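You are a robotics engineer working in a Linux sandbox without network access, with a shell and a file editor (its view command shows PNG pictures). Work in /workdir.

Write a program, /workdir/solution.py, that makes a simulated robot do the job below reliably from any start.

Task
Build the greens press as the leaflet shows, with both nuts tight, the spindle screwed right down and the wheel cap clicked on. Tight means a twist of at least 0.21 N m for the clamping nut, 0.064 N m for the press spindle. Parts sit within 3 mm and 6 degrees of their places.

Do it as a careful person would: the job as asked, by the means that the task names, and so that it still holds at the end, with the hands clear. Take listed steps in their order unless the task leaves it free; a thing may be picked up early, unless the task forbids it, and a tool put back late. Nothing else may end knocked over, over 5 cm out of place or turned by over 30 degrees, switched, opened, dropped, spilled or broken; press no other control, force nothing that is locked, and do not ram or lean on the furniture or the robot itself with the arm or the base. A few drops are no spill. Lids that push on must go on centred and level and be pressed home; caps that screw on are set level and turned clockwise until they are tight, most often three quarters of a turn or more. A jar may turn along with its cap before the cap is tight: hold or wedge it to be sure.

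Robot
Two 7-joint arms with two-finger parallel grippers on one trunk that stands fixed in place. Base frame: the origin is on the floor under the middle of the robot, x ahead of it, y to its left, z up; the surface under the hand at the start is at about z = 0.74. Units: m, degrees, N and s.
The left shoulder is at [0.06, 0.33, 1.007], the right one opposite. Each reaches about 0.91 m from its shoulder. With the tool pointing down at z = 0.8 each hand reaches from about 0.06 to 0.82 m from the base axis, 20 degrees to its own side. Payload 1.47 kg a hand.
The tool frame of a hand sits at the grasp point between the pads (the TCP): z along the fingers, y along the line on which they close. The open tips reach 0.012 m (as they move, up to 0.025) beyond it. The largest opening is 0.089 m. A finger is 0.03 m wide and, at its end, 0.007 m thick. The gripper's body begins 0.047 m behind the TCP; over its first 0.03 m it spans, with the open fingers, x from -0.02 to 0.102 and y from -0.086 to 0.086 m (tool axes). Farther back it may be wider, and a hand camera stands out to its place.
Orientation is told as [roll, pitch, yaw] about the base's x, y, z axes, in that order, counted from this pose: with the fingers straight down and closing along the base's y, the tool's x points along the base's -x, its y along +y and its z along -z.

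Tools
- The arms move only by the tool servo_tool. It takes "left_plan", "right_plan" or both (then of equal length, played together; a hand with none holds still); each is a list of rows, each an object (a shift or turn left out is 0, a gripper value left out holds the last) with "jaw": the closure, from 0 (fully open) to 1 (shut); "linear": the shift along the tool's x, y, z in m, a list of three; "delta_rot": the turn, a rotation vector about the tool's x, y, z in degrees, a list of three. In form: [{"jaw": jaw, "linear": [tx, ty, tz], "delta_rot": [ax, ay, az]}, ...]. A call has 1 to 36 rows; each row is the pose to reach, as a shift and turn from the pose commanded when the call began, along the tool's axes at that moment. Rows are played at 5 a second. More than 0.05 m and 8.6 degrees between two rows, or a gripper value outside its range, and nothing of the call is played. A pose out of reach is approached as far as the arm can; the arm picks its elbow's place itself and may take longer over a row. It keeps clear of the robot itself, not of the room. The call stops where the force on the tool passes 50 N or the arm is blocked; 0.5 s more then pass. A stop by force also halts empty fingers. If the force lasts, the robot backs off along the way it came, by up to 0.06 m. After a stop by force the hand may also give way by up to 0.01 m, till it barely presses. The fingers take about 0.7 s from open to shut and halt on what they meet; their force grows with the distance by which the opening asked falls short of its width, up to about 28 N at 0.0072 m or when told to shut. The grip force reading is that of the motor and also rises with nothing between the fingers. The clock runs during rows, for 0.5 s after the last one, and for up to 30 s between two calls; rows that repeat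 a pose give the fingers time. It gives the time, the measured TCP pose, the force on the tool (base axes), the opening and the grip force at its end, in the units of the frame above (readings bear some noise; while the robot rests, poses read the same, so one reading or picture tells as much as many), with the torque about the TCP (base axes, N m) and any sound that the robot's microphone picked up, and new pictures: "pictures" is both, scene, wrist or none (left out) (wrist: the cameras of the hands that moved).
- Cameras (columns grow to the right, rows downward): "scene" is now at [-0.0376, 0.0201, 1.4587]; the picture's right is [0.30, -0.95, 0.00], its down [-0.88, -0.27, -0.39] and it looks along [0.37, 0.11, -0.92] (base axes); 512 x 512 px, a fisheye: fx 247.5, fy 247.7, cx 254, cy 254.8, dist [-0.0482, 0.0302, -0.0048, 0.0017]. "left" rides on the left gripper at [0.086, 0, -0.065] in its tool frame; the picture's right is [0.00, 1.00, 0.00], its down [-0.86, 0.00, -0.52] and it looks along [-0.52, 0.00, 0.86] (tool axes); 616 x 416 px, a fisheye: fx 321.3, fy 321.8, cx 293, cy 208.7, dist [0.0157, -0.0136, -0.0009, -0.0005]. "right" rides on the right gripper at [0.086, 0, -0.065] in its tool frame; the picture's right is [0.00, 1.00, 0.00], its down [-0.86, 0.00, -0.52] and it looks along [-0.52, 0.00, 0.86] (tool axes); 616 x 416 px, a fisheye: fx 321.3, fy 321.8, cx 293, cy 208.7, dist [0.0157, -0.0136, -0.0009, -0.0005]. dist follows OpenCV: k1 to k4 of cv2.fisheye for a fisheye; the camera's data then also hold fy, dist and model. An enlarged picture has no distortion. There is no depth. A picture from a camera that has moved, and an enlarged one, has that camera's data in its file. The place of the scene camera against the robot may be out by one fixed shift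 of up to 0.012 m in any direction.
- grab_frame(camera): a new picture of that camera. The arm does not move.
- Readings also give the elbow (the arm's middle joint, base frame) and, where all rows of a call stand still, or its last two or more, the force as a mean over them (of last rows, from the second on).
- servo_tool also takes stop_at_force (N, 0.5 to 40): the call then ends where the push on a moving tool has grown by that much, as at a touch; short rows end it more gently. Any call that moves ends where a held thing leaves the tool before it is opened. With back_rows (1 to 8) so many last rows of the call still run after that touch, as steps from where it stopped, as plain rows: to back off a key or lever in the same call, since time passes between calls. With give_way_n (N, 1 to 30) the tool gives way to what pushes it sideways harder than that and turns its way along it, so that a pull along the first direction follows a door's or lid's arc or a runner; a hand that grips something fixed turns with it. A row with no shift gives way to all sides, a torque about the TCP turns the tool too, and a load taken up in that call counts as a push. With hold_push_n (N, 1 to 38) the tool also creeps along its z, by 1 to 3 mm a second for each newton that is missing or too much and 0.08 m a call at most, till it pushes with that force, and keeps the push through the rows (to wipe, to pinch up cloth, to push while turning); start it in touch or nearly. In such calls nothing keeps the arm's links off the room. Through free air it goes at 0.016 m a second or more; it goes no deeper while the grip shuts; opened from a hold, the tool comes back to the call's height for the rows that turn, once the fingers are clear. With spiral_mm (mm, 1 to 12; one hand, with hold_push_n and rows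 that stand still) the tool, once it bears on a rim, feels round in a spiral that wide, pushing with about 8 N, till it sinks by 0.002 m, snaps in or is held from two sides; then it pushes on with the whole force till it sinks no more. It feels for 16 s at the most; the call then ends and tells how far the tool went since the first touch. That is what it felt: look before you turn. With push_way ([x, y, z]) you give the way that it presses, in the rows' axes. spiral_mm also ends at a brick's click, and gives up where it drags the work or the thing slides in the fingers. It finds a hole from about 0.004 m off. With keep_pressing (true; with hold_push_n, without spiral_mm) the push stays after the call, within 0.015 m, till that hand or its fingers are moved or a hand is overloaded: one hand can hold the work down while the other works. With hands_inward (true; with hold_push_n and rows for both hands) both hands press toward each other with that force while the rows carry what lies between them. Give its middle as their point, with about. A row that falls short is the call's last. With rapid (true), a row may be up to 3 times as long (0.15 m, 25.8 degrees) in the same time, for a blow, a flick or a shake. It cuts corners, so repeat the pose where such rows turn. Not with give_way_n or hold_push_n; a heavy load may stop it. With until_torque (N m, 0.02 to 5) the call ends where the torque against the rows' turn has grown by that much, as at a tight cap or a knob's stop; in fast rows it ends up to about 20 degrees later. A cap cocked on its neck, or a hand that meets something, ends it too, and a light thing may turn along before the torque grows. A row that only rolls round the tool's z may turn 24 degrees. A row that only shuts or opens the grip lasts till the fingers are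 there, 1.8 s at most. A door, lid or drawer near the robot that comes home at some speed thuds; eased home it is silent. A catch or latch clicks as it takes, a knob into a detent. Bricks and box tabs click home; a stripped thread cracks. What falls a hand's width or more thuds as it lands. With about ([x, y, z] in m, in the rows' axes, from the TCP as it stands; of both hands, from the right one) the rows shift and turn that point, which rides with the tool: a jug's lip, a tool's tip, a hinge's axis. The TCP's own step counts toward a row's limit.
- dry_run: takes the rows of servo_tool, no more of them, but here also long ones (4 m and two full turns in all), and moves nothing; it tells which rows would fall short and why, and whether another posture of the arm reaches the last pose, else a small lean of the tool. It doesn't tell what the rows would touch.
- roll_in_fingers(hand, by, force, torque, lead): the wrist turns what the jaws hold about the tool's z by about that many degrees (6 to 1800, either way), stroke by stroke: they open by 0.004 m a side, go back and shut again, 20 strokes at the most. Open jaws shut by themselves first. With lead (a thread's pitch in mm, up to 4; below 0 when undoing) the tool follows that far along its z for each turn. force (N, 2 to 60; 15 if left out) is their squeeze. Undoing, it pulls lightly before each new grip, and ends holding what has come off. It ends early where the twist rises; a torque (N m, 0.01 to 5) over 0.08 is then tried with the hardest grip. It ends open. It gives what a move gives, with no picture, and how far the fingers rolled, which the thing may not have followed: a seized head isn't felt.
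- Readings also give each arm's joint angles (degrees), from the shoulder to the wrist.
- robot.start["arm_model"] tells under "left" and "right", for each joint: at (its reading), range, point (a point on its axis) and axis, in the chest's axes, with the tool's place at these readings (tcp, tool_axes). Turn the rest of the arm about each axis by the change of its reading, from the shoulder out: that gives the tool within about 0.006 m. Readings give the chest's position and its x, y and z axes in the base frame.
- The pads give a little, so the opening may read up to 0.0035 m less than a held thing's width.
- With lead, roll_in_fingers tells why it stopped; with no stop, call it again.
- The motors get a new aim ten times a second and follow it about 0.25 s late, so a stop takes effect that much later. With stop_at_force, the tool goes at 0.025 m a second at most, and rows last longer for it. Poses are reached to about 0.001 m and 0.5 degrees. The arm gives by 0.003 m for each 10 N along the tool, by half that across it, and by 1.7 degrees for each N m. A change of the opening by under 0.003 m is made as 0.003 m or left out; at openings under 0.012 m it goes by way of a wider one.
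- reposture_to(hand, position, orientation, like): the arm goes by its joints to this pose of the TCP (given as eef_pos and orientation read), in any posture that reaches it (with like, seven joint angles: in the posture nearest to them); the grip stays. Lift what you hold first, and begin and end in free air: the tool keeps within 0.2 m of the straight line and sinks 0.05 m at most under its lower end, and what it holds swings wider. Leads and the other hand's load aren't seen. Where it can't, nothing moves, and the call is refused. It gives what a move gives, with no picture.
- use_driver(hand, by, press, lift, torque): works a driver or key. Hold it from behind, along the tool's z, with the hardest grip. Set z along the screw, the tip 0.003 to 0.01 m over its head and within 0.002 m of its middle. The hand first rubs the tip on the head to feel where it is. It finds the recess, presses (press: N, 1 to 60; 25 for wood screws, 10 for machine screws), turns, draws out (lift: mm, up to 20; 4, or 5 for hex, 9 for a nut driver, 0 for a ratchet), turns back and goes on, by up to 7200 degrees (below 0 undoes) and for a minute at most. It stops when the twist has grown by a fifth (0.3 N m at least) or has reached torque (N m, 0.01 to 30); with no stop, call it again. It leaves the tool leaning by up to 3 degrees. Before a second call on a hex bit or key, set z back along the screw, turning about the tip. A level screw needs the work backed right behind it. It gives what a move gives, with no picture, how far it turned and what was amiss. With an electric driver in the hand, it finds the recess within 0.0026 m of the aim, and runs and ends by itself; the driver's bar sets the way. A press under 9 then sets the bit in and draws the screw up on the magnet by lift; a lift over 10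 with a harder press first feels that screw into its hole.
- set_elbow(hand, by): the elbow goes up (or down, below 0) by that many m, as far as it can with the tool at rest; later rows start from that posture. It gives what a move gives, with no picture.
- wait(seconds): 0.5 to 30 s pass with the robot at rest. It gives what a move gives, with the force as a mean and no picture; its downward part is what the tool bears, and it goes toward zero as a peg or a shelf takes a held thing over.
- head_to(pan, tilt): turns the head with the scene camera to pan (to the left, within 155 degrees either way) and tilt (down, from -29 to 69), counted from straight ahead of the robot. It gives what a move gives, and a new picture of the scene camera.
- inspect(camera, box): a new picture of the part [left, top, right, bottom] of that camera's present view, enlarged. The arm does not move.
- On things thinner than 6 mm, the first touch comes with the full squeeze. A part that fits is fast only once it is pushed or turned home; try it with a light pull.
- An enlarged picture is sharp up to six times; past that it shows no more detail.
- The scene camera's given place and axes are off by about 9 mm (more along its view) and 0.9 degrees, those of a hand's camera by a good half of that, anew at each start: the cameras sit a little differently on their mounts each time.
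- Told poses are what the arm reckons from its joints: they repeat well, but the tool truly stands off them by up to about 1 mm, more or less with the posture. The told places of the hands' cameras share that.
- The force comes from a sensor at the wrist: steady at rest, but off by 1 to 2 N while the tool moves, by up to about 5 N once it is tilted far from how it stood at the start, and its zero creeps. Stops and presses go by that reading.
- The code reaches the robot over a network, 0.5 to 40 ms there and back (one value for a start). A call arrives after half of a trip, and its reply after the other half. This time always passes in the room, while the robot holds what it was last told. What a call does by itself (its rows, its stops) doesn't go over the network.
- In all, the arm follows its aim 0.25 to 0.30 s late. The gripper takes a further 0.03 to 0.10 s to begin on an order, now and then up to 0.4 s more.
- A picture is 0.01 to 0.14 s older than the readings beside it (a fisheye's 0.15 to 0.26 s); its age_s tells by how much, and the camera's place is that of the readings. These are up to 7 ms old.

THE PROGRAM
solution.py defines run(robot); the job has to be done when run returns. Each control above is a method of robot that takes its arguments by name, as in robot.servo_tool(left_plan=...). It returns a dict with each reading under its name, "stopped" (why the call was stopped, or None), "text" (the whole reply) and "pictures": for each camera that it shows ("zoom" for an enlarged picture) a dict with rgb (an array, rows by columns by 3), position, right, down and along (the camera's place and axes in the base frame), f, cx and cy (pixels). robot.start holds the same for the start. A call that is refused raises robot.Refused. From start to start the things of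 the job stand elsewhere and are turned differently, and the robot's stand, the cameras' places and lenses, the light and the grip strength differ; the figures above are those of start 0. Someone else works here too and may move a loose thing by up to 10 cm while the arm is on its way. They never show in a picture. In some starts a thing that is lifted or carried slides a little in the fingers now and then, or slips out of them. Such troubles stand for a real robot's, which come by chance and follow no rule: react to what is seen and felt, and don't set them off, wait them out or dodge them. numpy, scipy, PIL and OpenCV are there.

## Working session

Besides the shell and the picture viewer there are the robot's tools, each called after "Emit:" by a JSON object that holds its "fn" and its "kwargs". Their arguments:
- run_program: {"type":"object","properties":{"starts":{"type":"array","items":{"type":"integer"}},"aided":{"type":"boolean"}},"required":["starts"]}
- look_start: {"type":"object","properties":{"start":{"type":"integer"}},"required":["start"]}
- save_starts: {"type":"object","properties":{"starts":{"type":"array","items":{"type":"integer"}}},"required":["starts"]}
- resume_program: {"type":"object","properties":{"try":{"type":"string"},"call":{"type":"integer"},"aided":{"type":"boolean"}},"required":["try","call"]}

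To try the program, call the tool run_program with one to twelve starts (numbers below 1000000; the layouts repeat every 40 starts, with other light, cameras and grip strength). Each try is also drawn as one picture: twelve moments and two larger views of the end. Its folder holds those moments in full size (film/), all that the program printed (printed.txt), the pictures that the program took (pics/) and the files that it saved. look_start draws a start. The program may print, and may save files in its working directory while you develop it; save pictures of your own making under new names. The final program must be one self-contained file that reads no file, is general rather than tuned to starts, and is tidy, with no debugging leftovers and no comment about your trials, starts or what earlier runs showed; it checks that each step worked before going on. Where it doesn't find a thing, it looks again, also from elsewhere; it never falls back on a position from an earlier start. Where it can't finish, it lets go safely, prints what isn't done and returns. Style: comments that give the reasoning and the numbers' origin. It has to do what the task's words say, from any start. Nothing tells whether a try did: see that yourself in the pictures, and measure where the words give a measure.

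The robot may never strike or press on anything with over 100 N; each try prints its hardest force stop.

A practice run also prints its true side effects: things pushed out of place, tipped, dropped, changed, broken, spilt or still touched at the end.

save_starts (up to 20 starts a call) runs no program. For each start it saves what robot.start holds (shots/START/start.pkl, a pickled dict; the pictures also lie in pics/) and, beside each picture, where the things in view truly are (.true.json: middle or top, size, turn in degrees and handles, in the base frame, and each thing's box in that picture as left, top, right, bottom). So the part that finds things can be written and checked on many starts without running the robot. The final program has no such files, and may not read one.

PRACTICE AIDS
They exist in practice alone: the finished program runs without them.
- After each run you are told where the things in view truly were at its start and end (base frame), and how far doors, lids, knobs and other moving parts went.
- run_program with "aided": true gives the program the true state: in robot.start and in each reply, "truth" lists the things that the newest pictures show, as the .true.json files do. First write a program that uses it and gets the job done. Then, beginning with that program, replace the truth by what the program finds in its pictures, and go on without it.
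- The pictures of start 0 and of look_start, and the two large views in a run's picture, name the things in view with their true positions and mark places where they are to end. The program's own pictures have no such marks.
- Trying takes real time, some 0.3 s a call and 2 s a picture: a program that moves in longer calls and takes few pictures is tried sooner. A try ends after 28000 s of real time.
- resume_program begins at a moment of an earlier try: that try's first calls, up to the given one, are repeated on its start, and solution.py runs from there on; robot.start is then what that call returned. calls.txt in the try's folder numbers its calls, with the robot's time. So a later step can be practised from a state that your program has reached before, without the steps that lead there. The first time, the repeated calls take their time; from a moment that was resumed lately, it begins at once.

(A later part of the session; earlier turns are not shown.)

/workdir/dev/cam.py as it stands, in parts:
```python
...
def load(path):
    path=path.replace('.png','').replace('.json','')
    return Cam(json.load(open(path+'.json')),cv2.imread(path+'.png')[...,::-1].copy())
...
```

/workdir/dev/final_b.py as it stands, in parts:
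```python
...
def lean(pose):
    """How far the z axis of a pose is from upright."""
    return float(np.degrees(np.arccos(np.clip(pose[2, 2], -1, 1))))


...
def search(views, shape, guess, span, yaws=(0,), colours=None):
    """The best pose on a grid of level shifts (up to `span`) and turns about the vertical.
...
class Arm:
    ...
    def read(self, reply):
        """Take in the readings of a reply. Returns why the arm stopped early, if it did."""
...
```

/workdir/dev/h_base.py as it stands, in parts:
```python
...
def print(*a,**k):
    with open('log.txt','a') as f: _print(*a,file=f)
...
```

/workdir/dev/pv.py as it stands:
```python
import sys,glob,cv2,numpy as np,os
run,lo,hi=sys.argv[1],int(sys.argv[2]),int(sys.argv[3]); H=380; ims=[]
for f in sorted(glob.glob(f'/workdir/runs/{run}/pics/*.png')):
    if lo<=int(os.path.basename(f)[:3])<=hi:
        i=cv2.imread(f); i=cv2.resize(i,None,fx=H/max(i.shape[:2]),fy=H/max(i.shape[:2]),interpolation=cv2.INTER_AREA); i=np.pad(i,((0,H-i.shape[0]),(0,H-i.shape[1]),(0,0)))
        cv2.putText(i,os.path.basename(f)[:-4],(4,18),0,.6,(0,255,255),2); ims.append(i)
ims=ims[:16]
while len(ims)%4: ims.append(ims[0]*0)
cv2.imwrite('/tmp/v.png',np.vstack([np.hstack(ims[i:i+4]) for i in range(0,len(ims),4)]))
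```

```bash
cd /workdir; python3 - <<'EOF'
import glob,re,collections,numpy as np
S=collections.defaultdict(list)
for f in sorted(glob.glob('runs/0[3-5]*/log.txt')):
    L=open(f).read().split('\n'); stand=None
    for i,l in enumerate(L):
        m=re.match(r'  stand \[\s*(\S+)\s+(\S+)\s*\]',l)
        if m: stand=np.array([float(m[1]),float(m[2])])
        m=re.match(r'  o\d+ let_go (\w+) .* (\d\.\d\d)$',l)
        if m: S[m[1]].append(float(m[2]))
        if l.startswith('TROUBLE') and re.search('slipped out|come along|left the fing',l) and not any(x.startswith('DROP') for x in L[max(0,i-4):i]):
            name=l.split()[3]; best=None
            for k in L[i+1:i+80]:
                if k.startswith(' pick'):
                    if name in k: best=k
                    break
            d=''
            if best and stand is not None:
                m=re.search(r'\((\S+) (\S+) z(\S+) lean(\S+)',best); d='d%.0f z%s l%s'%(1e3*np.linalg.norm(np.array([float(m[1]),float(m[2])])-stand),m[3],m[4])
            print(f[5:8]+f[14:17].strip('/l'),name,re.search('slipped|along|left the f',l)[0][:4],d,end=' | ')
print()
for k,v in S.items(): print(k,len(v),np.percentile(v,[0,2,10,50]).round(2))
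EOF
grep -n "reposture\|set_elbow" runs/052_start352/calls.txt | wc -l; ls runs/052_start352/pics/*.png | xargs -n1 basename | tr '\n' ' ' | sed 's/.png//g;s/_zoom/z/g;s/_left/L/g;s/_right/R/g' | cut -c1-3000
```

```text
038205 spindle alon  | 038208 spindle alon  | 041205 wheel alon  | 042205 plate slip  | 043243 spindle alon d175 z48 l0 | 043243 wheel slip d259 z8 l0 | 043246 spacer slip d252 z11 l90 | 043255 nut alon d106 z180 l4 | 043255 nut slip  | 044256 trivet slip d129 z16 l0 | 044257 sleeve slip d434 z11 l90 | 044257 wheel slip d217 z8 l180 | 044257 wheel slip d149 z8 l180 | 046302 bush slip d361 z17 l56 | 046304 spacer slip  | 046305 plate slip d201 z37 l0 | 046305 bush alon  | 046306 trivet alon  | 046310 beam slip d131 z6 l0 | 046310 spacer slip  | 048323 beam alon d145 z6 l0 | 048323 bush slip d197 z14 l3 | 050332 plate alon  | 050334 dish slip d3 z24 l0 | 050334 trivet slip d3 z20 l0 | 051332 trivet alon  | 051332 dish alon  | 051332 trivet slip d2 z20 l0 | 051332 sleeve slip d242 z11 l90 | 051335 cup slip d219 z37 l6 | 
wheel 30 [0.6  0.76 0.9  0.94]
cap 26 [0.03 0.48 0.94 0.99]
dish 90 [0.56 0.59 0.62 0.73]
trivet 86 [0.61 0.69 0.71 0.74]
cup 94 [0.54 0.64 0.71 0.78]
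plate 84 [0.7  0.72 0.76 0.86]
sleeve 117 [0.55 0.69 0.94 0.97]
beam 92 [0.85 0.86 0.91 0.94]
spacer 116 [0.78 0.86 0.89 0.97]
bush 69 [0.74 0.74 0.81 0.92]
washer 88 [0.87 0.91 0.97 0.99]
nut 88 [0.34 0.72 0.91 0.96]
spindle 62 [0.28 0.29 0.65 0.84]
48
000L 000R 000_scene 009R 012R 016z 020z 023z 029L 033L 037L 040L 046z 050z 054z 063R 066R 072L 076L 080L 084L 088z 091z 094z 098z 1002z 1005z 1014R 1017R 101z 1022L 1025L 1028L 1031L 1035z 1038z 1047R 1050R 1054L 1057L 1060L 1063L 1068z 1072z 1081R 1084R 1089L 108z 1092L 1095L 1098L 1102z 1105z 1108z 1111z 1114z 1117z 1120z 1123z 1127z 112z 1130z 1133z 1136z 1139z 1142z 1151R 1154R 1159L 115z 1162L 1166L 1169L 1173z 1176z 1179z 1182z 1186z 1189z 118z 1192z 1195z 1198z 1201z 1204z 1208z 1211z 1214z 1223R 1226R 122z 1231L 1234L 1237L 1240L 1244z 1247z 1250z 1253z 1256z 1259z 1262z 1265z 1268z 1272z 1275z 1278z 1281z 1284z 128z 1294R 1297R 1302L 1305L 1308L 1311L 1315z 1318z 131z 1321z 1324z 1327z 1330z 1333z 1336z 1339z 1343z 1348z 134z 1351z 1354z 1357z 1361R 1364R 1368L 1371L 1374L 1377L 1380z 1383z 1386z 1389z 1393z 1396z 1400z 1404z 1408z 140z 1411z 1414z 1417z 1423R 1426R 1431L 1435L 1438L 1442L 1445z 1448z 144z 1451z 1454z 1457z 1460z 1463z 1466z 1469z 1472z 1475z 1478z 1482z 1485z 1493R 1496R 1503L 1506L 1509L 1512L 1515z 1518z 1521z 1524z 1527z 152z 1530z 1535z 1538z 1544z 1547z 1550z 1553z 1556z 1559z 155z 1564R 1567R 1571L 1574L 1577L 1580L 1584z 1587z 1591z 1594z 1597z 1600z 1603z 1606z 1609z 160z 1612z 1615z 1618z 1621z 1624z 1630R 1633R 1637L 1640L 1643L 1646L 1650z 1653z 1656z 165z 1660z 1664z 1667z 1670z 1674z 1677z 1680z 1690R 1693R 1697L 1700L 1703L 1706L 1710z 1714z 1718z 1721z 1724z 1727z 172z 1730z 1733z 1736z 1739z 1744z 1748z 1753z 1756z 175z 1760R 1763R 1767L 1770L 1773L 1776L 1779z 1782z 1785z 1788z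 1791z 1794z 1797z 179z 1800z 1803z 1806z 1811R 1814R 1818L 1821L 1824L 1827L 182z 1831z 1835z 1842z 1845z 1848z 1851z 1854z 1857z 1860z 1863z 1867z 1870z 187z 193z 200z 203z 207z 211z 216z 222z 229z 232z 238z 242z 249z 252z 258z 262z 269z 272z 278z 282z 289z 292z 297z 302z 309z 312z 317z 321z 329z 332z 337z 341z 349z 352z 355z 358z 363z 369z 406z 409z 412z 420z 423z 428R 431R 435L 438L 442L 445L 451R 454R 458L 461L 464L 467L 474R 477R 483L 486L 489L 492L 495z 501z 509z 512z 521z 524z 529R 532R 536L 539L 542L 545L 550z 555z 560z 568z 571z 574z 579L 582z 585z 593R 596R 601L 604L 607L 611L 614z 617z 622z 626z 630z 633z 636z 639z 643z 646z 649z 652z 655z 658z 661z 667z 671z 678z 681z 684z 687z 692z 696z 703z 706z 709z 717z 720z 724z 729z 737z 740z 745z 749z 756z 760z 763z 767z 772z 776z 783z 786z 789z 792z 797z 801z 809z 812z 815z 822z 825z 828z 833z 841z 844z 849z 858z 861z 866z 870z 877z 880z 883z 886z 891z 895z 902z 905z 908z 912z 917z 921z 928z 931z 934z 938z 943z 947z 955z 959z 965z 969z 979R 983R 988L 992L 995L 998L 
```

```bash
cd /workdir; sed -i 's/int(os.path.basename(f)\[:3\])/int(os.path.basename(f).split("_")[0])/; s/for f in sorted(glob.glob(\(.*\))):/for f in sorted(glob.glob(\1),key=lambda f:int(os.path.basename(f).split("_")[0])):/' dev/pv.py; python3 dev/pv.py 052_start352 931 1040; cp /tmp/v.png /tmp/v1.png; python3 dev/pv.py 052_start352 216 330; cp /tmp/v.png /tmp/v2.png
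```

```text
(no output)
```

View /tmp/v1.png

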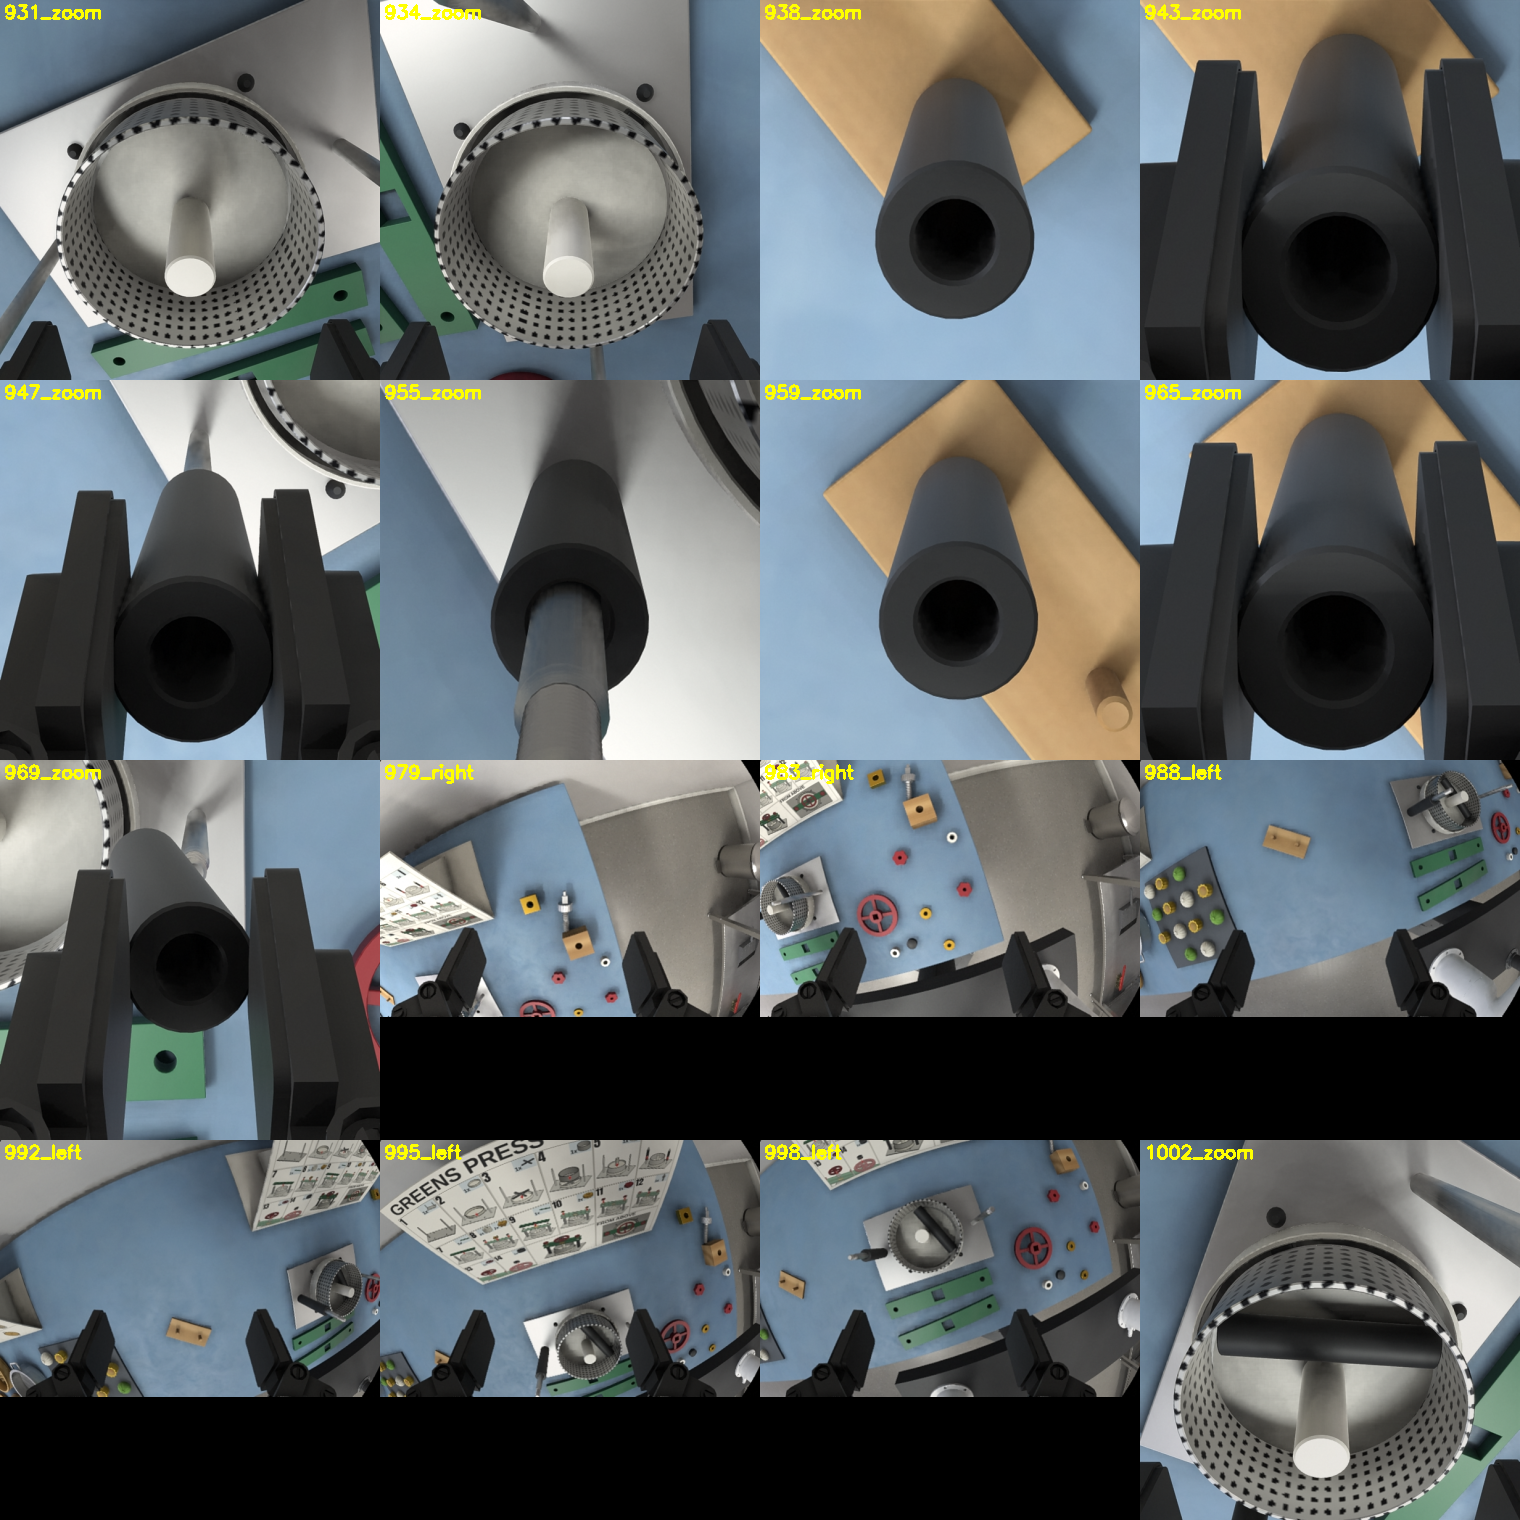

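```bash
cd /workdir; python3 - <<'EOF'
import glob,re,collections,numpy as np
n=collections.Counter()
for f in sorted(glob.glob('runs/0[3-5]*/log.txt')):
    L=open(f).read().split('\n')
    for i,l in enumerate(L):
        m=re.match(r'  o\d+ feel_load (\w+) (\[.*\]) (\d\.\d\d)$',l)
        if m:
            n[m[1]]+=1
            nx=L[i+1]
            if 'SLID' in nx:
                v=np.array(re.findall(r'-?\d+\.\d+',nx),float)
                if m[1] not in('dish','cup','trivet') or np.abs(v[:3]).max()>3.2 or v[6]<.5: print(f[5:8]+f[14:17].strip('/l'),m[1],m[3],nx.strip()[5:], 'T' if any('TROUBLE' in x for x in L[i+2:i+9]) else '')
print(n)
EOF
sed -n 905,935p runs/052_start352/calls.txt | awk '{printf "%s:%s:%s ", $1,$2,substr($4,1,5)}'; python3 - <<'EOF'
import json
for n in (943,947,965,969):
    d=json.load(open(f'/workdir/runs/052_start352/pics/{n}_zoom.json')); print(n,d)
EOF
```

```text
03383 spindle 0.68 [-0.7 -0.2 0.4|-0.3 1.0 0.0] 0.71 w30.8 
03383 spindle 0.63 [-0.5 0.2 0.8|0.3 0.6 -0.0] 0.60 w31.9 
03386 bush 0.77 [0.5 -0.0 0.5|-0.0 -2.0 0.0] 0.78 w36.0 
036121 sleeve 0.88 [0.0 -0.5 0.6|-0.1 -0.2 -0.0] 0.74 w21.6 
036121 beam 0.92 [0.1 0.0 -3.2|0.3 0.0 -0.0] 0.93 w40.0 
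036121 spindle 0.60 [0.1 0.4 0.9|0.4 -0.1 -0.0] 0.75 w32.0 
036122 dish 0.72 [0.1 -0.2 -3.5|-1.4 -0.8 0.0] 0.63 w4.4 
036122 spacer 0.75 [0.2 -0.1 1.2|-1.1 -1.7 -0.0] 0.82 w21.3 
036126 dish 0.67 [-0.1 0.2 -3.3|1.2 0.3 -0.0] 0.51 w4.0 
036126 beam 0.91 [0.3 0.0 0.8|0.2 -0.0 0.0] 0.92 w40.0 
036126 nut 0.98 [-0.2 -0.1 1.8|0.3 0.4 -0.0] 0.73 w30.8 
036126 spindle 0.70 [-0.2 0.1 1.4|0.1 0.3 0.0] 0.58 w31.7 
036143 beam 0.88 [-0.0 0.1 0.2|0.0 0.0 -0.0] 0.93 w40.0 
036143 bush 0.96 [0.1 0.0 -0.4|0.1 -0.8 -0.0] 0.83 w36.0 
037120 spindle 0.90 [2.3 1.0 3.8|1.0 -2.0 0.0] 0.69 w30.7 T
037120 spindle 0.69 [0.5 0.3 -5.8|0.3 -0.7 0.0] 0.49 w15.9 
037120 spindle 0.88 [0.3 0.4 2.1|0.3 -0.3 0.0] 0.92 w31.6 
037125 spindle 0.78 [-1.9 -1.3 2.7|-1.3 1.9 0.0] 0.51 w31.7 
037130 spindle 0.73 [0.8 0.1 0.4|0.1 -0.6 -0.0] 0.73 w32.1 
037131 spindle 0.64 [-1.1 -0.8 0.4|-0.6 0.9 0.0] 0.65 w30.8 
037162 spindle 0.87 [0.1 0.1 0.8|0.2 0.1 -0.0] 0.88 w30.7 
037162 spindle 0.79 [0.6 -0.2 3.4|-0.2 -0.3 0.0] 0.85 w30.7 T
037162 spindle 0.88 [0.5 0.2 3.0|0.1 -0.2 -0.0] 0.81 w31.7 T
037162 spindle 0.84 [0.1 0.4 2.6|0.4 0.1 0.0] 0.78 w32.0 T
037162 spindle 0.85 [0.1 0.3 2.8|0.4 0.1 -0.0] 0.85 w31.7 T
038202 sleeve 0.68 [0.5 0.3 -7.9|0.2 -0.2 0.0] 0.81 w21.7 
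038202 sleeve 0.63 [0.3 1.1 -8.8|0.4 -0.1 0.0] 0.95 w22.0 
038205 beam 0.91 [0.7 -0.0 0.5|-0.3 -1.1 0.0] 0.90 w40.0 
038205 bush 0.88 [-0.1 0.0 -4.0|-0.0 0.3 0.0] 0.88 w35.9 
038205 nut 0.94 [0.2 -0.5 -0.2|-0.8 -0.6 -0.0] 0.68 w32.0 
038205 wheel 0.92 [0.1 0.4 -2.7|0.3 -0.3 -0.0] 0.92 w22.9 
038205 cap 0.72 [-1.5 0.1 -1.9|0.8 5.6 -0.0] 0.75 w23.7 
038207 beam 0.94 [0.7 0.1 0.6|0.2 -1.2 0.0] 0.94 w40.0 
038208 sleeve 0.62 [0.4 -0.3 -13.3|-0.1 -0.1 -0.0] 0.70 w21.6 
038208 beam 0.92 [0.4 -0.1 -0.3|0.2 -0.5 -0.0] 0.84 w40.0 
038208 spacer 0.80 [-0.1 0.1 2.5|0.4 0.1 0.0] 0.86 w20.4 
038208 cap 0.78 [-1.6 0.3 -1.6|1.0 6.1 0.0] 0.78 w23.6 
038209 beam 0.94 [0.4 -0.0 0.7|0.3 -0.4 -0.0] 0.95 w40.0 
038213 beam 0.93 [0.1 0.2 0.2|0.2 -0.1 0.0] 0.96 w40.0 
038214 cup 0.76 [-0.6 0.6 -3.4|0.7 0.7 -0.0] 0.60 w4.4 
038214 bush 0.92 [-0.1 -0.1 -1.0|-0.0 -0.2 0.0] 0.92 w35.9 
043241 sleeve 0.91 [0.9 0.8 -1.1|0.5 -0.5 -0.0] 0.93 w21.5 
043243 cup 0.57 [0.2 0.1 -6.8|0.3 -0.2 -0.0] 0.87 w3.6 
043243 spacer 0.83 [-0.4 0.1 1.4|-0.1 1.8 -0.0] 0.83 w20.4 
043243 washer 0.87 [0.1 -0.4 1.0|-0.5 -0.9 0.0] 0.83 w24.0 
043243 nut 0.95 [-0.0 -0.3 1.0|-0.3 -0.6 0.0] 0.87 w31.2 
043243 wheel 0.92 [-0.1 -0.2 0.9|-0.1 -0.1 -0.0] 0.70 w23.2 
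043246 trivet 0.73 [-0.1 0.2 3.3|0.5 0.6 0.0] 0.60 w12.0 
043251 trivet 0.74 [-0.1 -0.1 0.3|0.0 -0.2 -0.0] 0.49 w12.0 
043251 cup 0.72 [-0.8 -0.2 -4.0|-0.1 1.2 -0.0] 0.69 w4.4 
043251 beam 0.88 [-0.1 -0.0 -0.6|0.0 0.1 0.0] 0.90 w40.0 
043251 spacer 0.92 [-0.6 -0.5 -0.4|-1.0 1.2 -0.0] 0.89 w21.2 
044256 spacer 0.75 [0.4 0.2 0.9|0.4 -2.0 -0.0] 0.85 w22.1 
044256 washer 0.87 [0.4 0.4 0.7|0.9 -2.0 0.0] 0.74 w25.9 
044256 nut 0.79 [-0.1 0.1 0.8|0.2 0.0 0.0] 0.57 w30.1 
044256 nut 0.82 [0.2 0.1 0.7|-0.4 -0.3 -0.0] 0.71 w32.0 
044258 spacer 0.80 [0.2 -0.3 0.6|-1.3 -1.9 -0.0] 0.77 w21.6 
046300 beam 0.97 [0.3 0.1 0.5|0.4 -0.4 0.0] 0.94 w39.9 
046300 spacer 0.70 [0.3 0.1 -0.1|-0.2 -2.0 0.0] 0.85 w21.9 
046301 beam 0.94 [0.4 -0.1 0.3|0.4 -0.3 0.0] 0.87 w40.0 
046301 washer 0.86 [-0.3 -0.4 -0.9|-0.9 0.5 0.0] 0.86 w24.8 
046301 cap 0.77 [-0.1 -0.2 0.1|-0.1 -0.1 -0.0] 0.75 w24.0 
046302 cup 0.78 [0.4 1.1 -3.7|1.4 -0.5 -0.0] 0.63 w4.0 
046302 beam 0.90 [0.2 -0.0 -0.7|0.0 -0.2 0.0] 0.87 w40.0 
046302 washer 0.98 [-0.8 0.6 0.2|1.4 1.8 0.0] 0.93 w24.1 
046303 cup 0.75 [-0.2 0.4 0.3|0.7 0.3 0.0] 0.48 w4.4 
046303 spacer 0.88 [-0.2 0.7 -1.0|1.4 0.2 0.0] 0.79 w20.4 
046304 dish 0.70 [-0.2 0.1 -2.1|0.2 0.7 0.0] 0.47 w4.1 
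046305 sleeve 0.92 [0.5 1.1 1.4|0.5 -0.3 0.0] 0.89 w20.9 
046305 beam 0.62 [-0.0 0.0 -5.0|-0.1 0.0 0.0] 0.92 w40.0 
046306 beam 0.88 [0.8 0.1 -0.2|0.5 -1.4 0.0] 0.79 w40.0 
046306 cap 0.77 [-0.2 -0.3 -0.7|-0.4 0.1 -0.0] 0.74 w24.1 
046307 beam 0.79 [0.2 -0.1 0.5|-0.0 -0.4 -0.0] 0.87 w39.9 T
046307 nut 0.79 [-0.4 0.1 0.1|-0.1 0.9 -0.0] 0.69 w30.8 
046310 dish 0.64 [0.1 0.2 -4.4|0.5 -0.3 0.0] 0.48 w4.0 
046310 beam 0.45 [-0.5 -1.3 -4.4|-5.1 1.1 0.0] 0.66 w39.9 
046311 dish 0.69 [-0.0 -0.3 -0.3|-0.9 0.0 -0.0] 0.49 w3.9 
046311 cup 0.72 [0.1 0.4 -3.4|0.5 -0.2 -0.0] 0.54 w4.5 
048320 sleeve 0.91 [-0.1 0.4 1.6|0.1 -0.2 -0.0] 0.97 w21.9 
048320 beam 0.91 [0.0 -0.1 0.4|-0.0 -0.0 -0.0] 0.92 w40.0 
048320 washer 0.90 [0.3 0.4 -0.4|0.9 -1.3 -0.0] 0.77 w25.7 
048321 washer 0.85 [0.3 -0.5 0.2|-1.5 -1.8 0.0] 0.72 w25.6 
048323 sleeve 0.97 [-2.2 0.1 -8.9|0.2 1.2 -0.0] 0.87 w21.8 
048323 spacer 0.76 [-0.3 0.3 0.9|0.8 0.8 0.0] 0.84 w20.3 
048323 bush 0.95 [0.1 0.1 -1.0|-0.1 -0.1 -0.0] 0.86 w35.9 
048323 beam 0.95 [0.2 -0.1 -0.3|0.0 -0.3 -0.0] 0.94 w40.2 
048324 spacer 0.98 [-0.4 -0.2 0.9|-0.4 0.5 0.0] 0.86 w22.1 
048325 bush 0.93 [0.5 0.0 0.4|-0.1 -0.8 0.0] 0.76 w36.0 
048325 nut 0.96 [-0.7 0.2 -0.3|0.2 1.6 -0.0] 0.68 w32.0 
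048326 bush 0.91 [-0.0 -0.0 -4.0|-0.1 -0.1 -0.0] 0.74 w35.9 
048327 sleeve 0.87 [-0.3 1.1 2.0|0.6 0.2 -0.0] 0.64 w21.6 
048327 spacer 0.80 [-0.3 -0.3 -1.1|-0.6 1.0 -0.0] 0.86 w21.6 
048327 bush 0.93 [0.5 -0.1 -1.2|0.1 -0.9 0.0] 0.92 w35.9 
048327 beam 0.90 [-0.1 0.1 0.5|0.3 0.1 0.0] 0.91 w39.9 
048328 trivet 0.76 [0.1 -0.0 0.2|-0.2 -0.2 -0.0] 0.49 w12.2 
048328 spacer 0.83 [0.4 0.1 0.6|-0.4 -2.0 -0.0] 0.78 w20.5 
048328 washer 0.79 [0.1 0.1 0.2|0.1 -0.5 0.0] 0.75 w23.9 
048329 cup 0.80 [-0.7 1.2 -3.5|1.5 0.9 0.0] 0.59 w4.4 
048329 beam 0.95 [0.6 -0.2 0.5|-0.3 -1.1 0.0] 0.71 w40.1 
048329 washer 0.84 [-0.0 -0.5 -0.5|-1.3 -0.1 0.0] 0.71 w25.5 
048331 bush 0.93 [-0.1 0.0 0.3|0.0 -0.5 0.0] 0.78 w36.0 
051335 dish 0.65 [-0.3 0.4 -3.6|0.3 0.5 0.0] 0.63 w3.2 
051335 cup 0.70 [-0.0 0.1 -3.7|0.3 0.1 0.0] 0.87 w4.5 
051337 cup 0.60 [0.3 -0.1 -4.8|-0.0 -0.3 -0.0] 0.78 w3.8 
Counter({'beam': 186, 'sleeve': 111, 'spacer': 98, 'dish': 90, 'cup': 85, 'trivet': 83, 'washer': 81, 'nut': 81, 'plate': 69, 'bush': 48, 'spindle': 40, 'wheel': 20, 'cap': 20})
905:1597.2:servo 906:1599.9:servo 907:1600.8:servo 908:1601.8:wait 909:1601.8:inspe 910:1603.6:servo 911:1608.8:servo 912:1609.8:wait 913:1609.8:inspe 914:1611.2:servo 915:1615.0:servo 916:1615.7:servo 917:1616.6:servo 918:1617.6:servo 919:1618.5:servo 920:1622.6:servo 921:1626.7:servo 922:1627.7:wait 923:1627.7:grab_ 924:1630.7:servo 925:1631.6:servo 926:1632.6:wait 927:1632.6:grab_ 928:1636.5:servo 929:1637.8:set_e 930:1640.7:servo 931:1641.7:wait 932:1641.7:grab_ 933:1644.6:servo 934:1645.6:servo 935:1646.6:wait 943 {'position': [0.547, 0.6239, 0.9529], 'right': [0.2611, -0.9653, -0.0039], 'down': [-0.9652, -0.2611, 0.0156], 'along': [-0.0162, -0.0003, -0.9999], 'f': 1597.7, 'cx': 332.5, 'cy': -135.8, 'age_s': 0.182}
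947 {'position': [0.5331, 0.3156, 1.1506], 'right': [-0.5328, -0.8463, -0.0012], 'down': [-0.8461, 0.5327, 0.0197], 'along': [-0.016, 0.0116, -0.9998], 'f': 1289.8, 'cx': 319.4, 'cy': -9.4, 'age_s': 0.159}
965 {'position': [0.5805, 0.6685, 0.9522], 'right': [0.2573, -0.9663, 0.0022], 'down': [-0.9661, -0.2572, 0.0198], 'along': [-0.0186, -0.0072, -0.9998], 'f': 1584.8, 'cx': 324.1, 'cy': -129.7, 'age_s': 0.182}
969 {'position': [0.5308, 0.1232, 1.1476], 'right': [-0.0401, -0.9992, -0.0076], 'down': [-0.999, 0.04, 0.0223], 'along': [-0.022, 0.0085, -0.9997], 'f': 1280.2, 'cx': 312.1, 'cy': -9.4, 'age_s': 0.155}
```

```bash
cd /workdir; python3 dev/pv.py 052_start352 272 365; cp /tmp/v.png /tmp/v1.png; ls runs/052_start356/pics/*.png | xargs -n1 basename | sort -n | tr '\n' ' ' | sed 's/.png//g;s/_zoom/z/g;s/_left/L/g;s/_right/R/g' | cut -c1-500
```

```text
000L 000R 000_scene 007R 011R 015z 019z 023z 031L 034L 038L 041L 047z 051z 055z 060z 064z 067z 070z 075z 085z 088z 092z 095z 098z 105z 108z 112L 117z 122L 129z 133z 136z 141z 146z 151z 158z 162z 165z 168z 174z 178L 212z 216z 219z 226z 229z 234R 237R 242L 245L 249L 252L 256L 261L 270L 274z 279z 283L 290z 294z 299z 303L 312z 315z 318z 321L 326L 330L 338L 341z 346z 350z 357z 360z 364z 367z 372z 376L 383z 386z 390z 393z 398z 402z 409z 412z 416z 419z 424z 434z 442z 446R 449R 453L 456L 459L 462L 466z 
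```

View /tmp/v1.png

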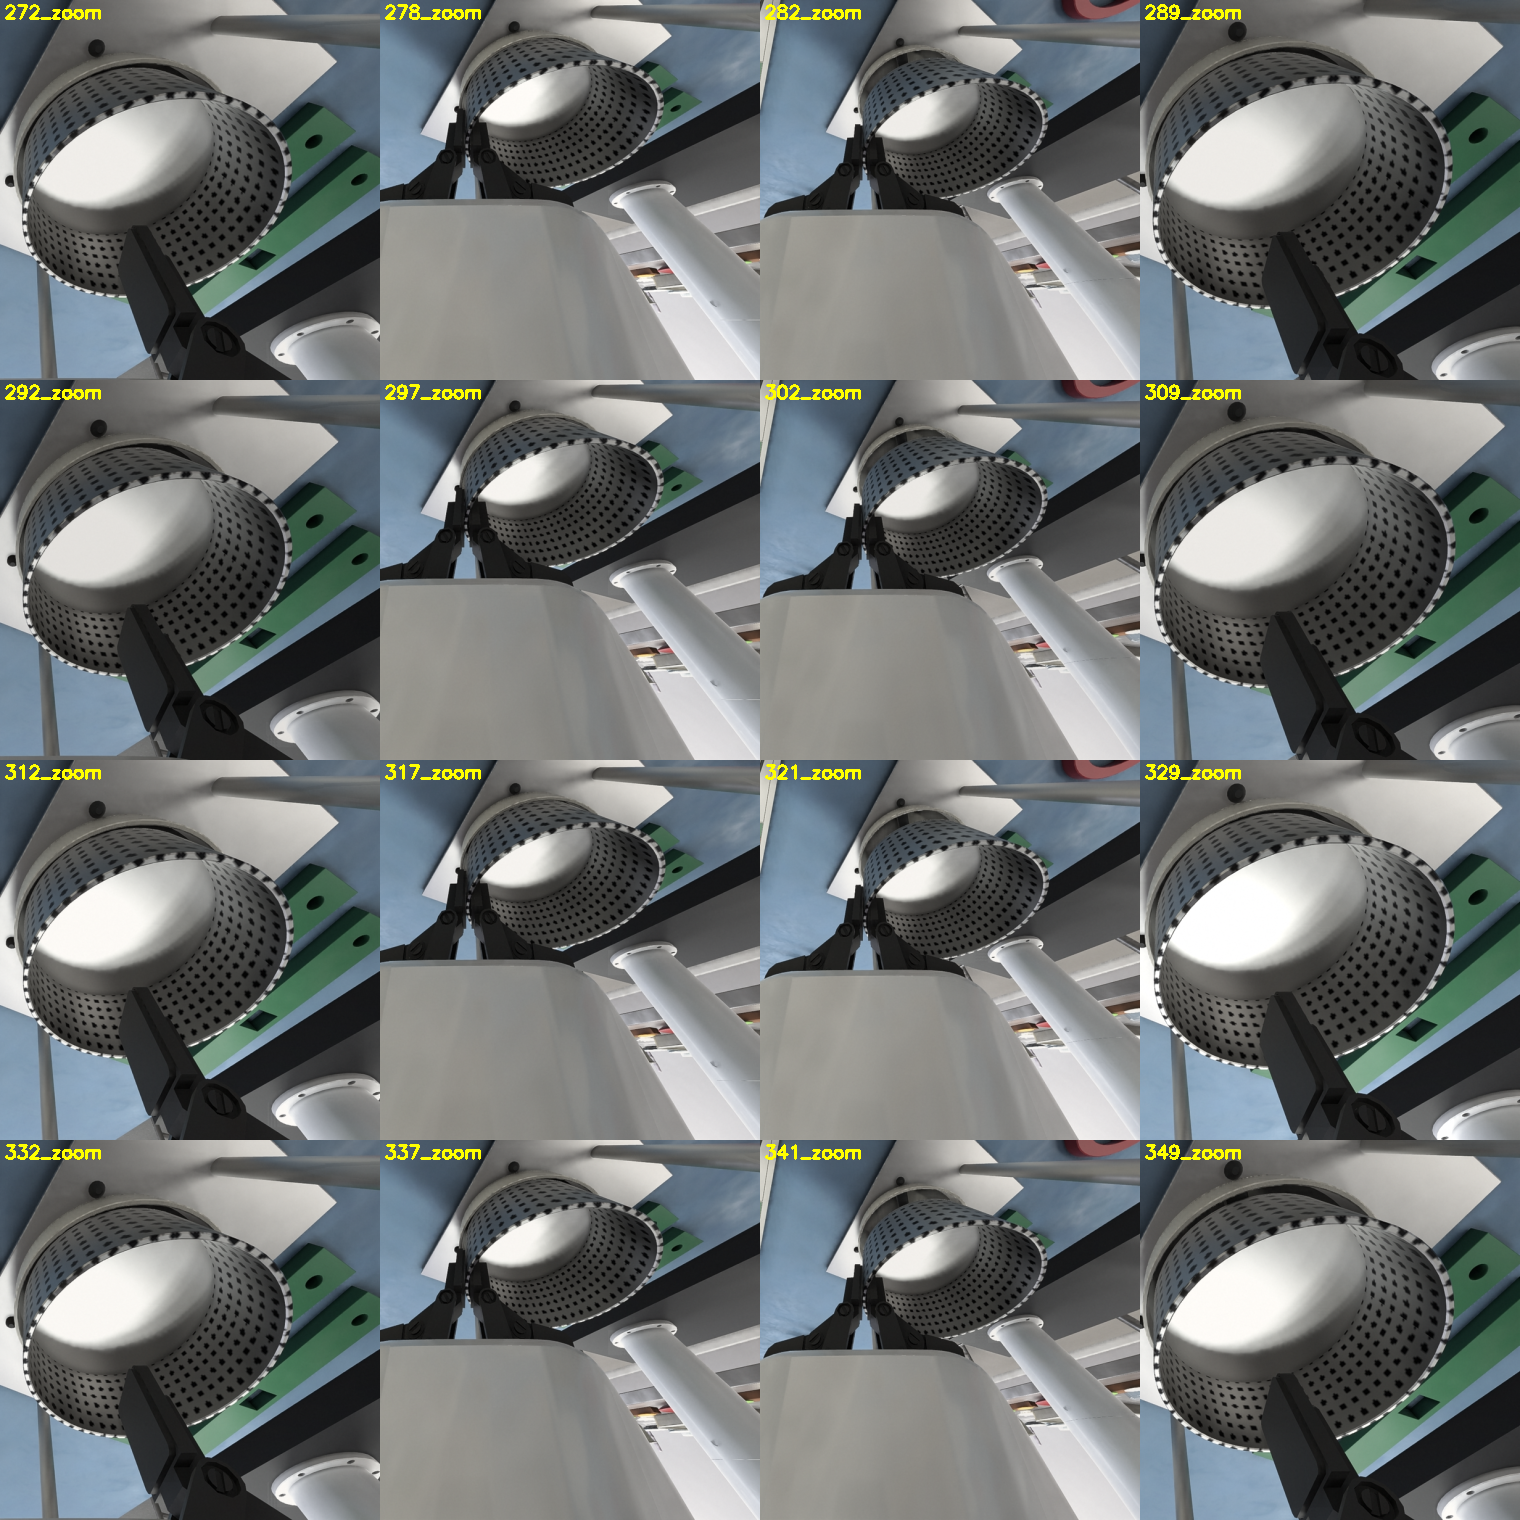

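```bash
cd /workdir; python3 - <<'EOF'
import cv2,numpy as np,glob
ims=[]
for run,ns in (('052_start352',(358,363,369,406)),('052_start356',(168,174,178,212)),('049_start335',None)):
    if ns is None:
        print(sorted(int(f.split('/')[-1].split('_')[0]) for f in glob.glob(f'runs/{run}/pics/*.png'))[25:60]); continue
    for n in ns:
        i=cv2.imread(glob.glob(f'runs/{run}/pics/{n}_*.png')[0]); H=400
        i=cv2.resize(i,None,fx=H/max(i.shape[:2]),fy=H/max(i.shape[:2]),interpolation=cv2.INTER_AREA); i=np.pad(i,((0,H-i.shape[0]),(0,H-i.shape[1]),(0,0)))
        cv2.putText(i,run[-3:]+' %d'%n,(4,18),0,.6,(0,255,255),2); ims.append(i)
cv2.imwrite('/tmp/v.png',np.vstack([np.hstack(ims[i:i+4]) for i in range(0,len(ims),4)]))
EOF
awk '$4=="inspect"||$4=="grab_frame"{n++; printf "%s ", $1}' runs/052_start356/calls.txt | cut -c1-260; echo; sed -n 158,200p runs/052_start356/calls.txt | awk '{printf "%s:%s:%s ", $1,$2,substr($4,1,5)}'
```

```text
[105, 109, 112, 118, 122, 132, 135, 141, 145, 153, 156, 162, 167, 202, 207, 210, 214, 217, 222, 225, 229, 234, 238, 246, 249, 254, 258, 266, 269, 274, 279, 290, 293, 298, 303]
6 9 12 15 18 24 27 30 33 38 41 44 48 51 54 57 61 69 72 75 78 81 86 89 92 97 101 108 111 114 118 123 127 134 137 140 143 148 152 180 183 186 193 196 200 203 208 211 214 217 220 225 234 237 242 246 253 256 261 265 273 276 279 282 287 291 298 301 306 310 317 320 

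158:303.5:servo 159:304.9:servo 160:322.1:servo 161:323.0:servo 162:324.3:servo 163:341.5:servo 164:342.4:servo 165:343.7:servo 166:360.7:servo 167:361.6:servo 168:363.0:servo 169:380.0:servo 170:380.9:servo 171:381.7:servo 172:382.6:servo 173:383.8:servo 174:389.0:servo 175:390.3:servo 176:391.2:servo 177:392.4:servo 178:393.7:servo 179:394.7:wait 180:394.8:inspe 181:399.0:servo 182:400.1:wait 183:400.1:inspe 184:403.9:servo 185:404.9:wait 186:404.9:inspe 187:406.2:servo 188:407.2:servo 189:407.9:servo 190:408.9:servo 191:413.2:servo 192:414.3:wait 193:414.3:inspe 194:416.7:servo 195:417.7:wait 196:417.8:inspe 197:422.2:servo 198:426.1:servo 199:427.2:wait 200:427.2:grab_ 
```

View /tmp/v.png

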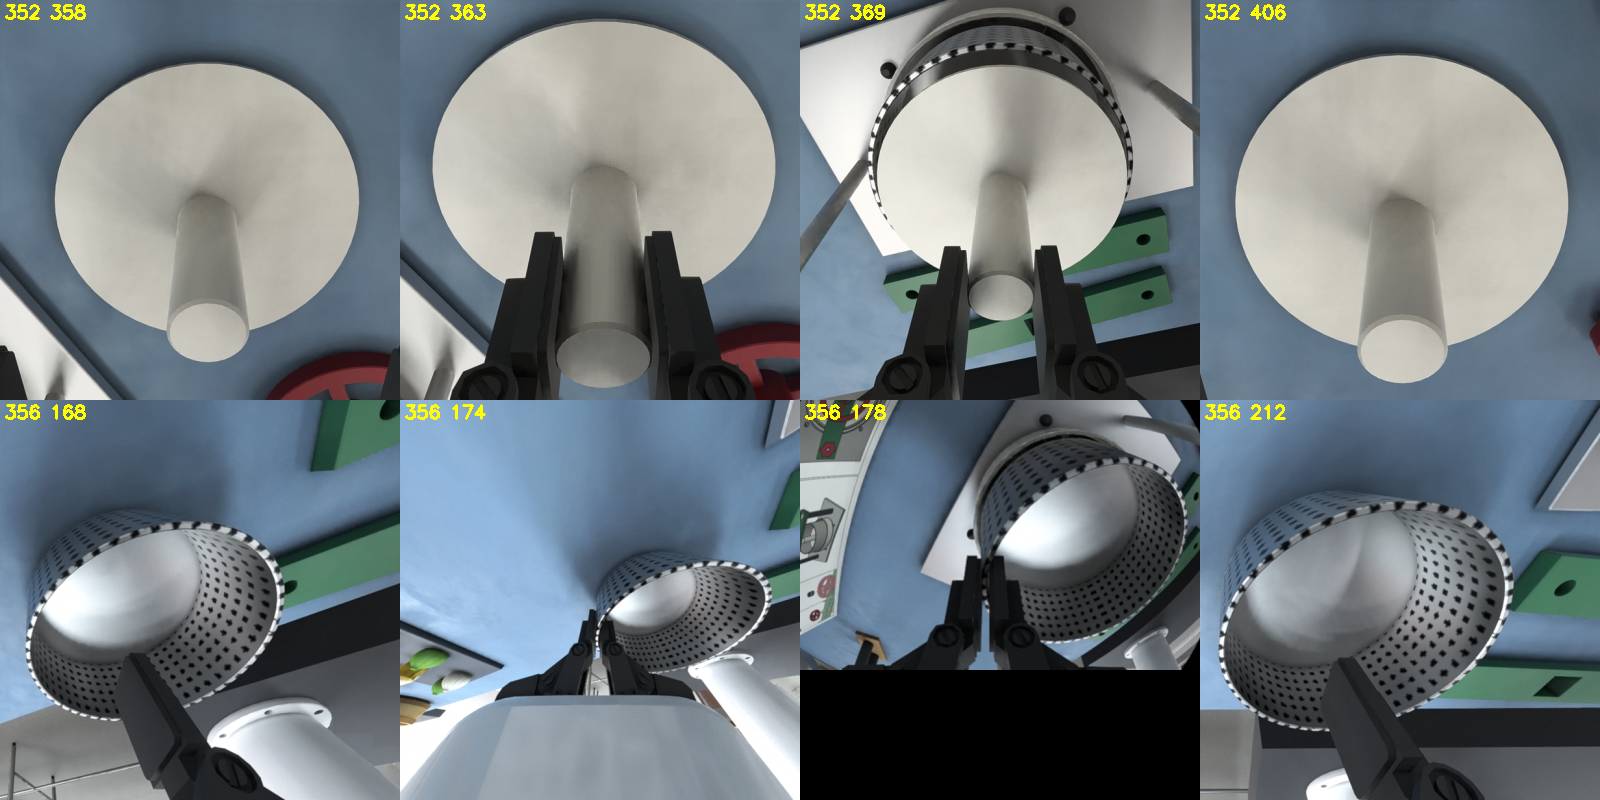

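```bash
cd /workdir; ls; ls dev; wc -l src/* 2>/dev/null || wc -l dev/src/*
```

```text
__pycache__
dev
pics
runs
shots
solution.py
src
src_bak1
src_bak2
src_bak3
src_bak4
src_bak5
src_bak6
src_bak7
src_bak8
start0
base.py
cam.py
det.py
dims.py
dish_off.py
ed.py
final_a.py
final_b.py
h_base.py
h_c2.py
h_cal.py
h_dims.py
h_drop.py
h_flip.py
h_flipw.py
h_job.py
h_kin.py
h_lim.py
h_mis.py
h_sp.py
h_survey.py
h_t1.py
h_t2.py
hrank.py
hunts.py
hv.py
idt.py
idv.py
kin.py
kjob.py
ksim.py
lg.sh
lst.py
mk.sh
modes
ov.py
pv.py
st.py
sv.py
tools.py
    89 src/p1_geom.py
   332 src/p2_shapes.py
   333 src/p3_vision.py
   161 src/p4_find.py
   300 src/p5_arm.py
   133 src/p6_plan.py
   459 src/p7_cell.py
   246 src/p8_job.py
  2053 total
```

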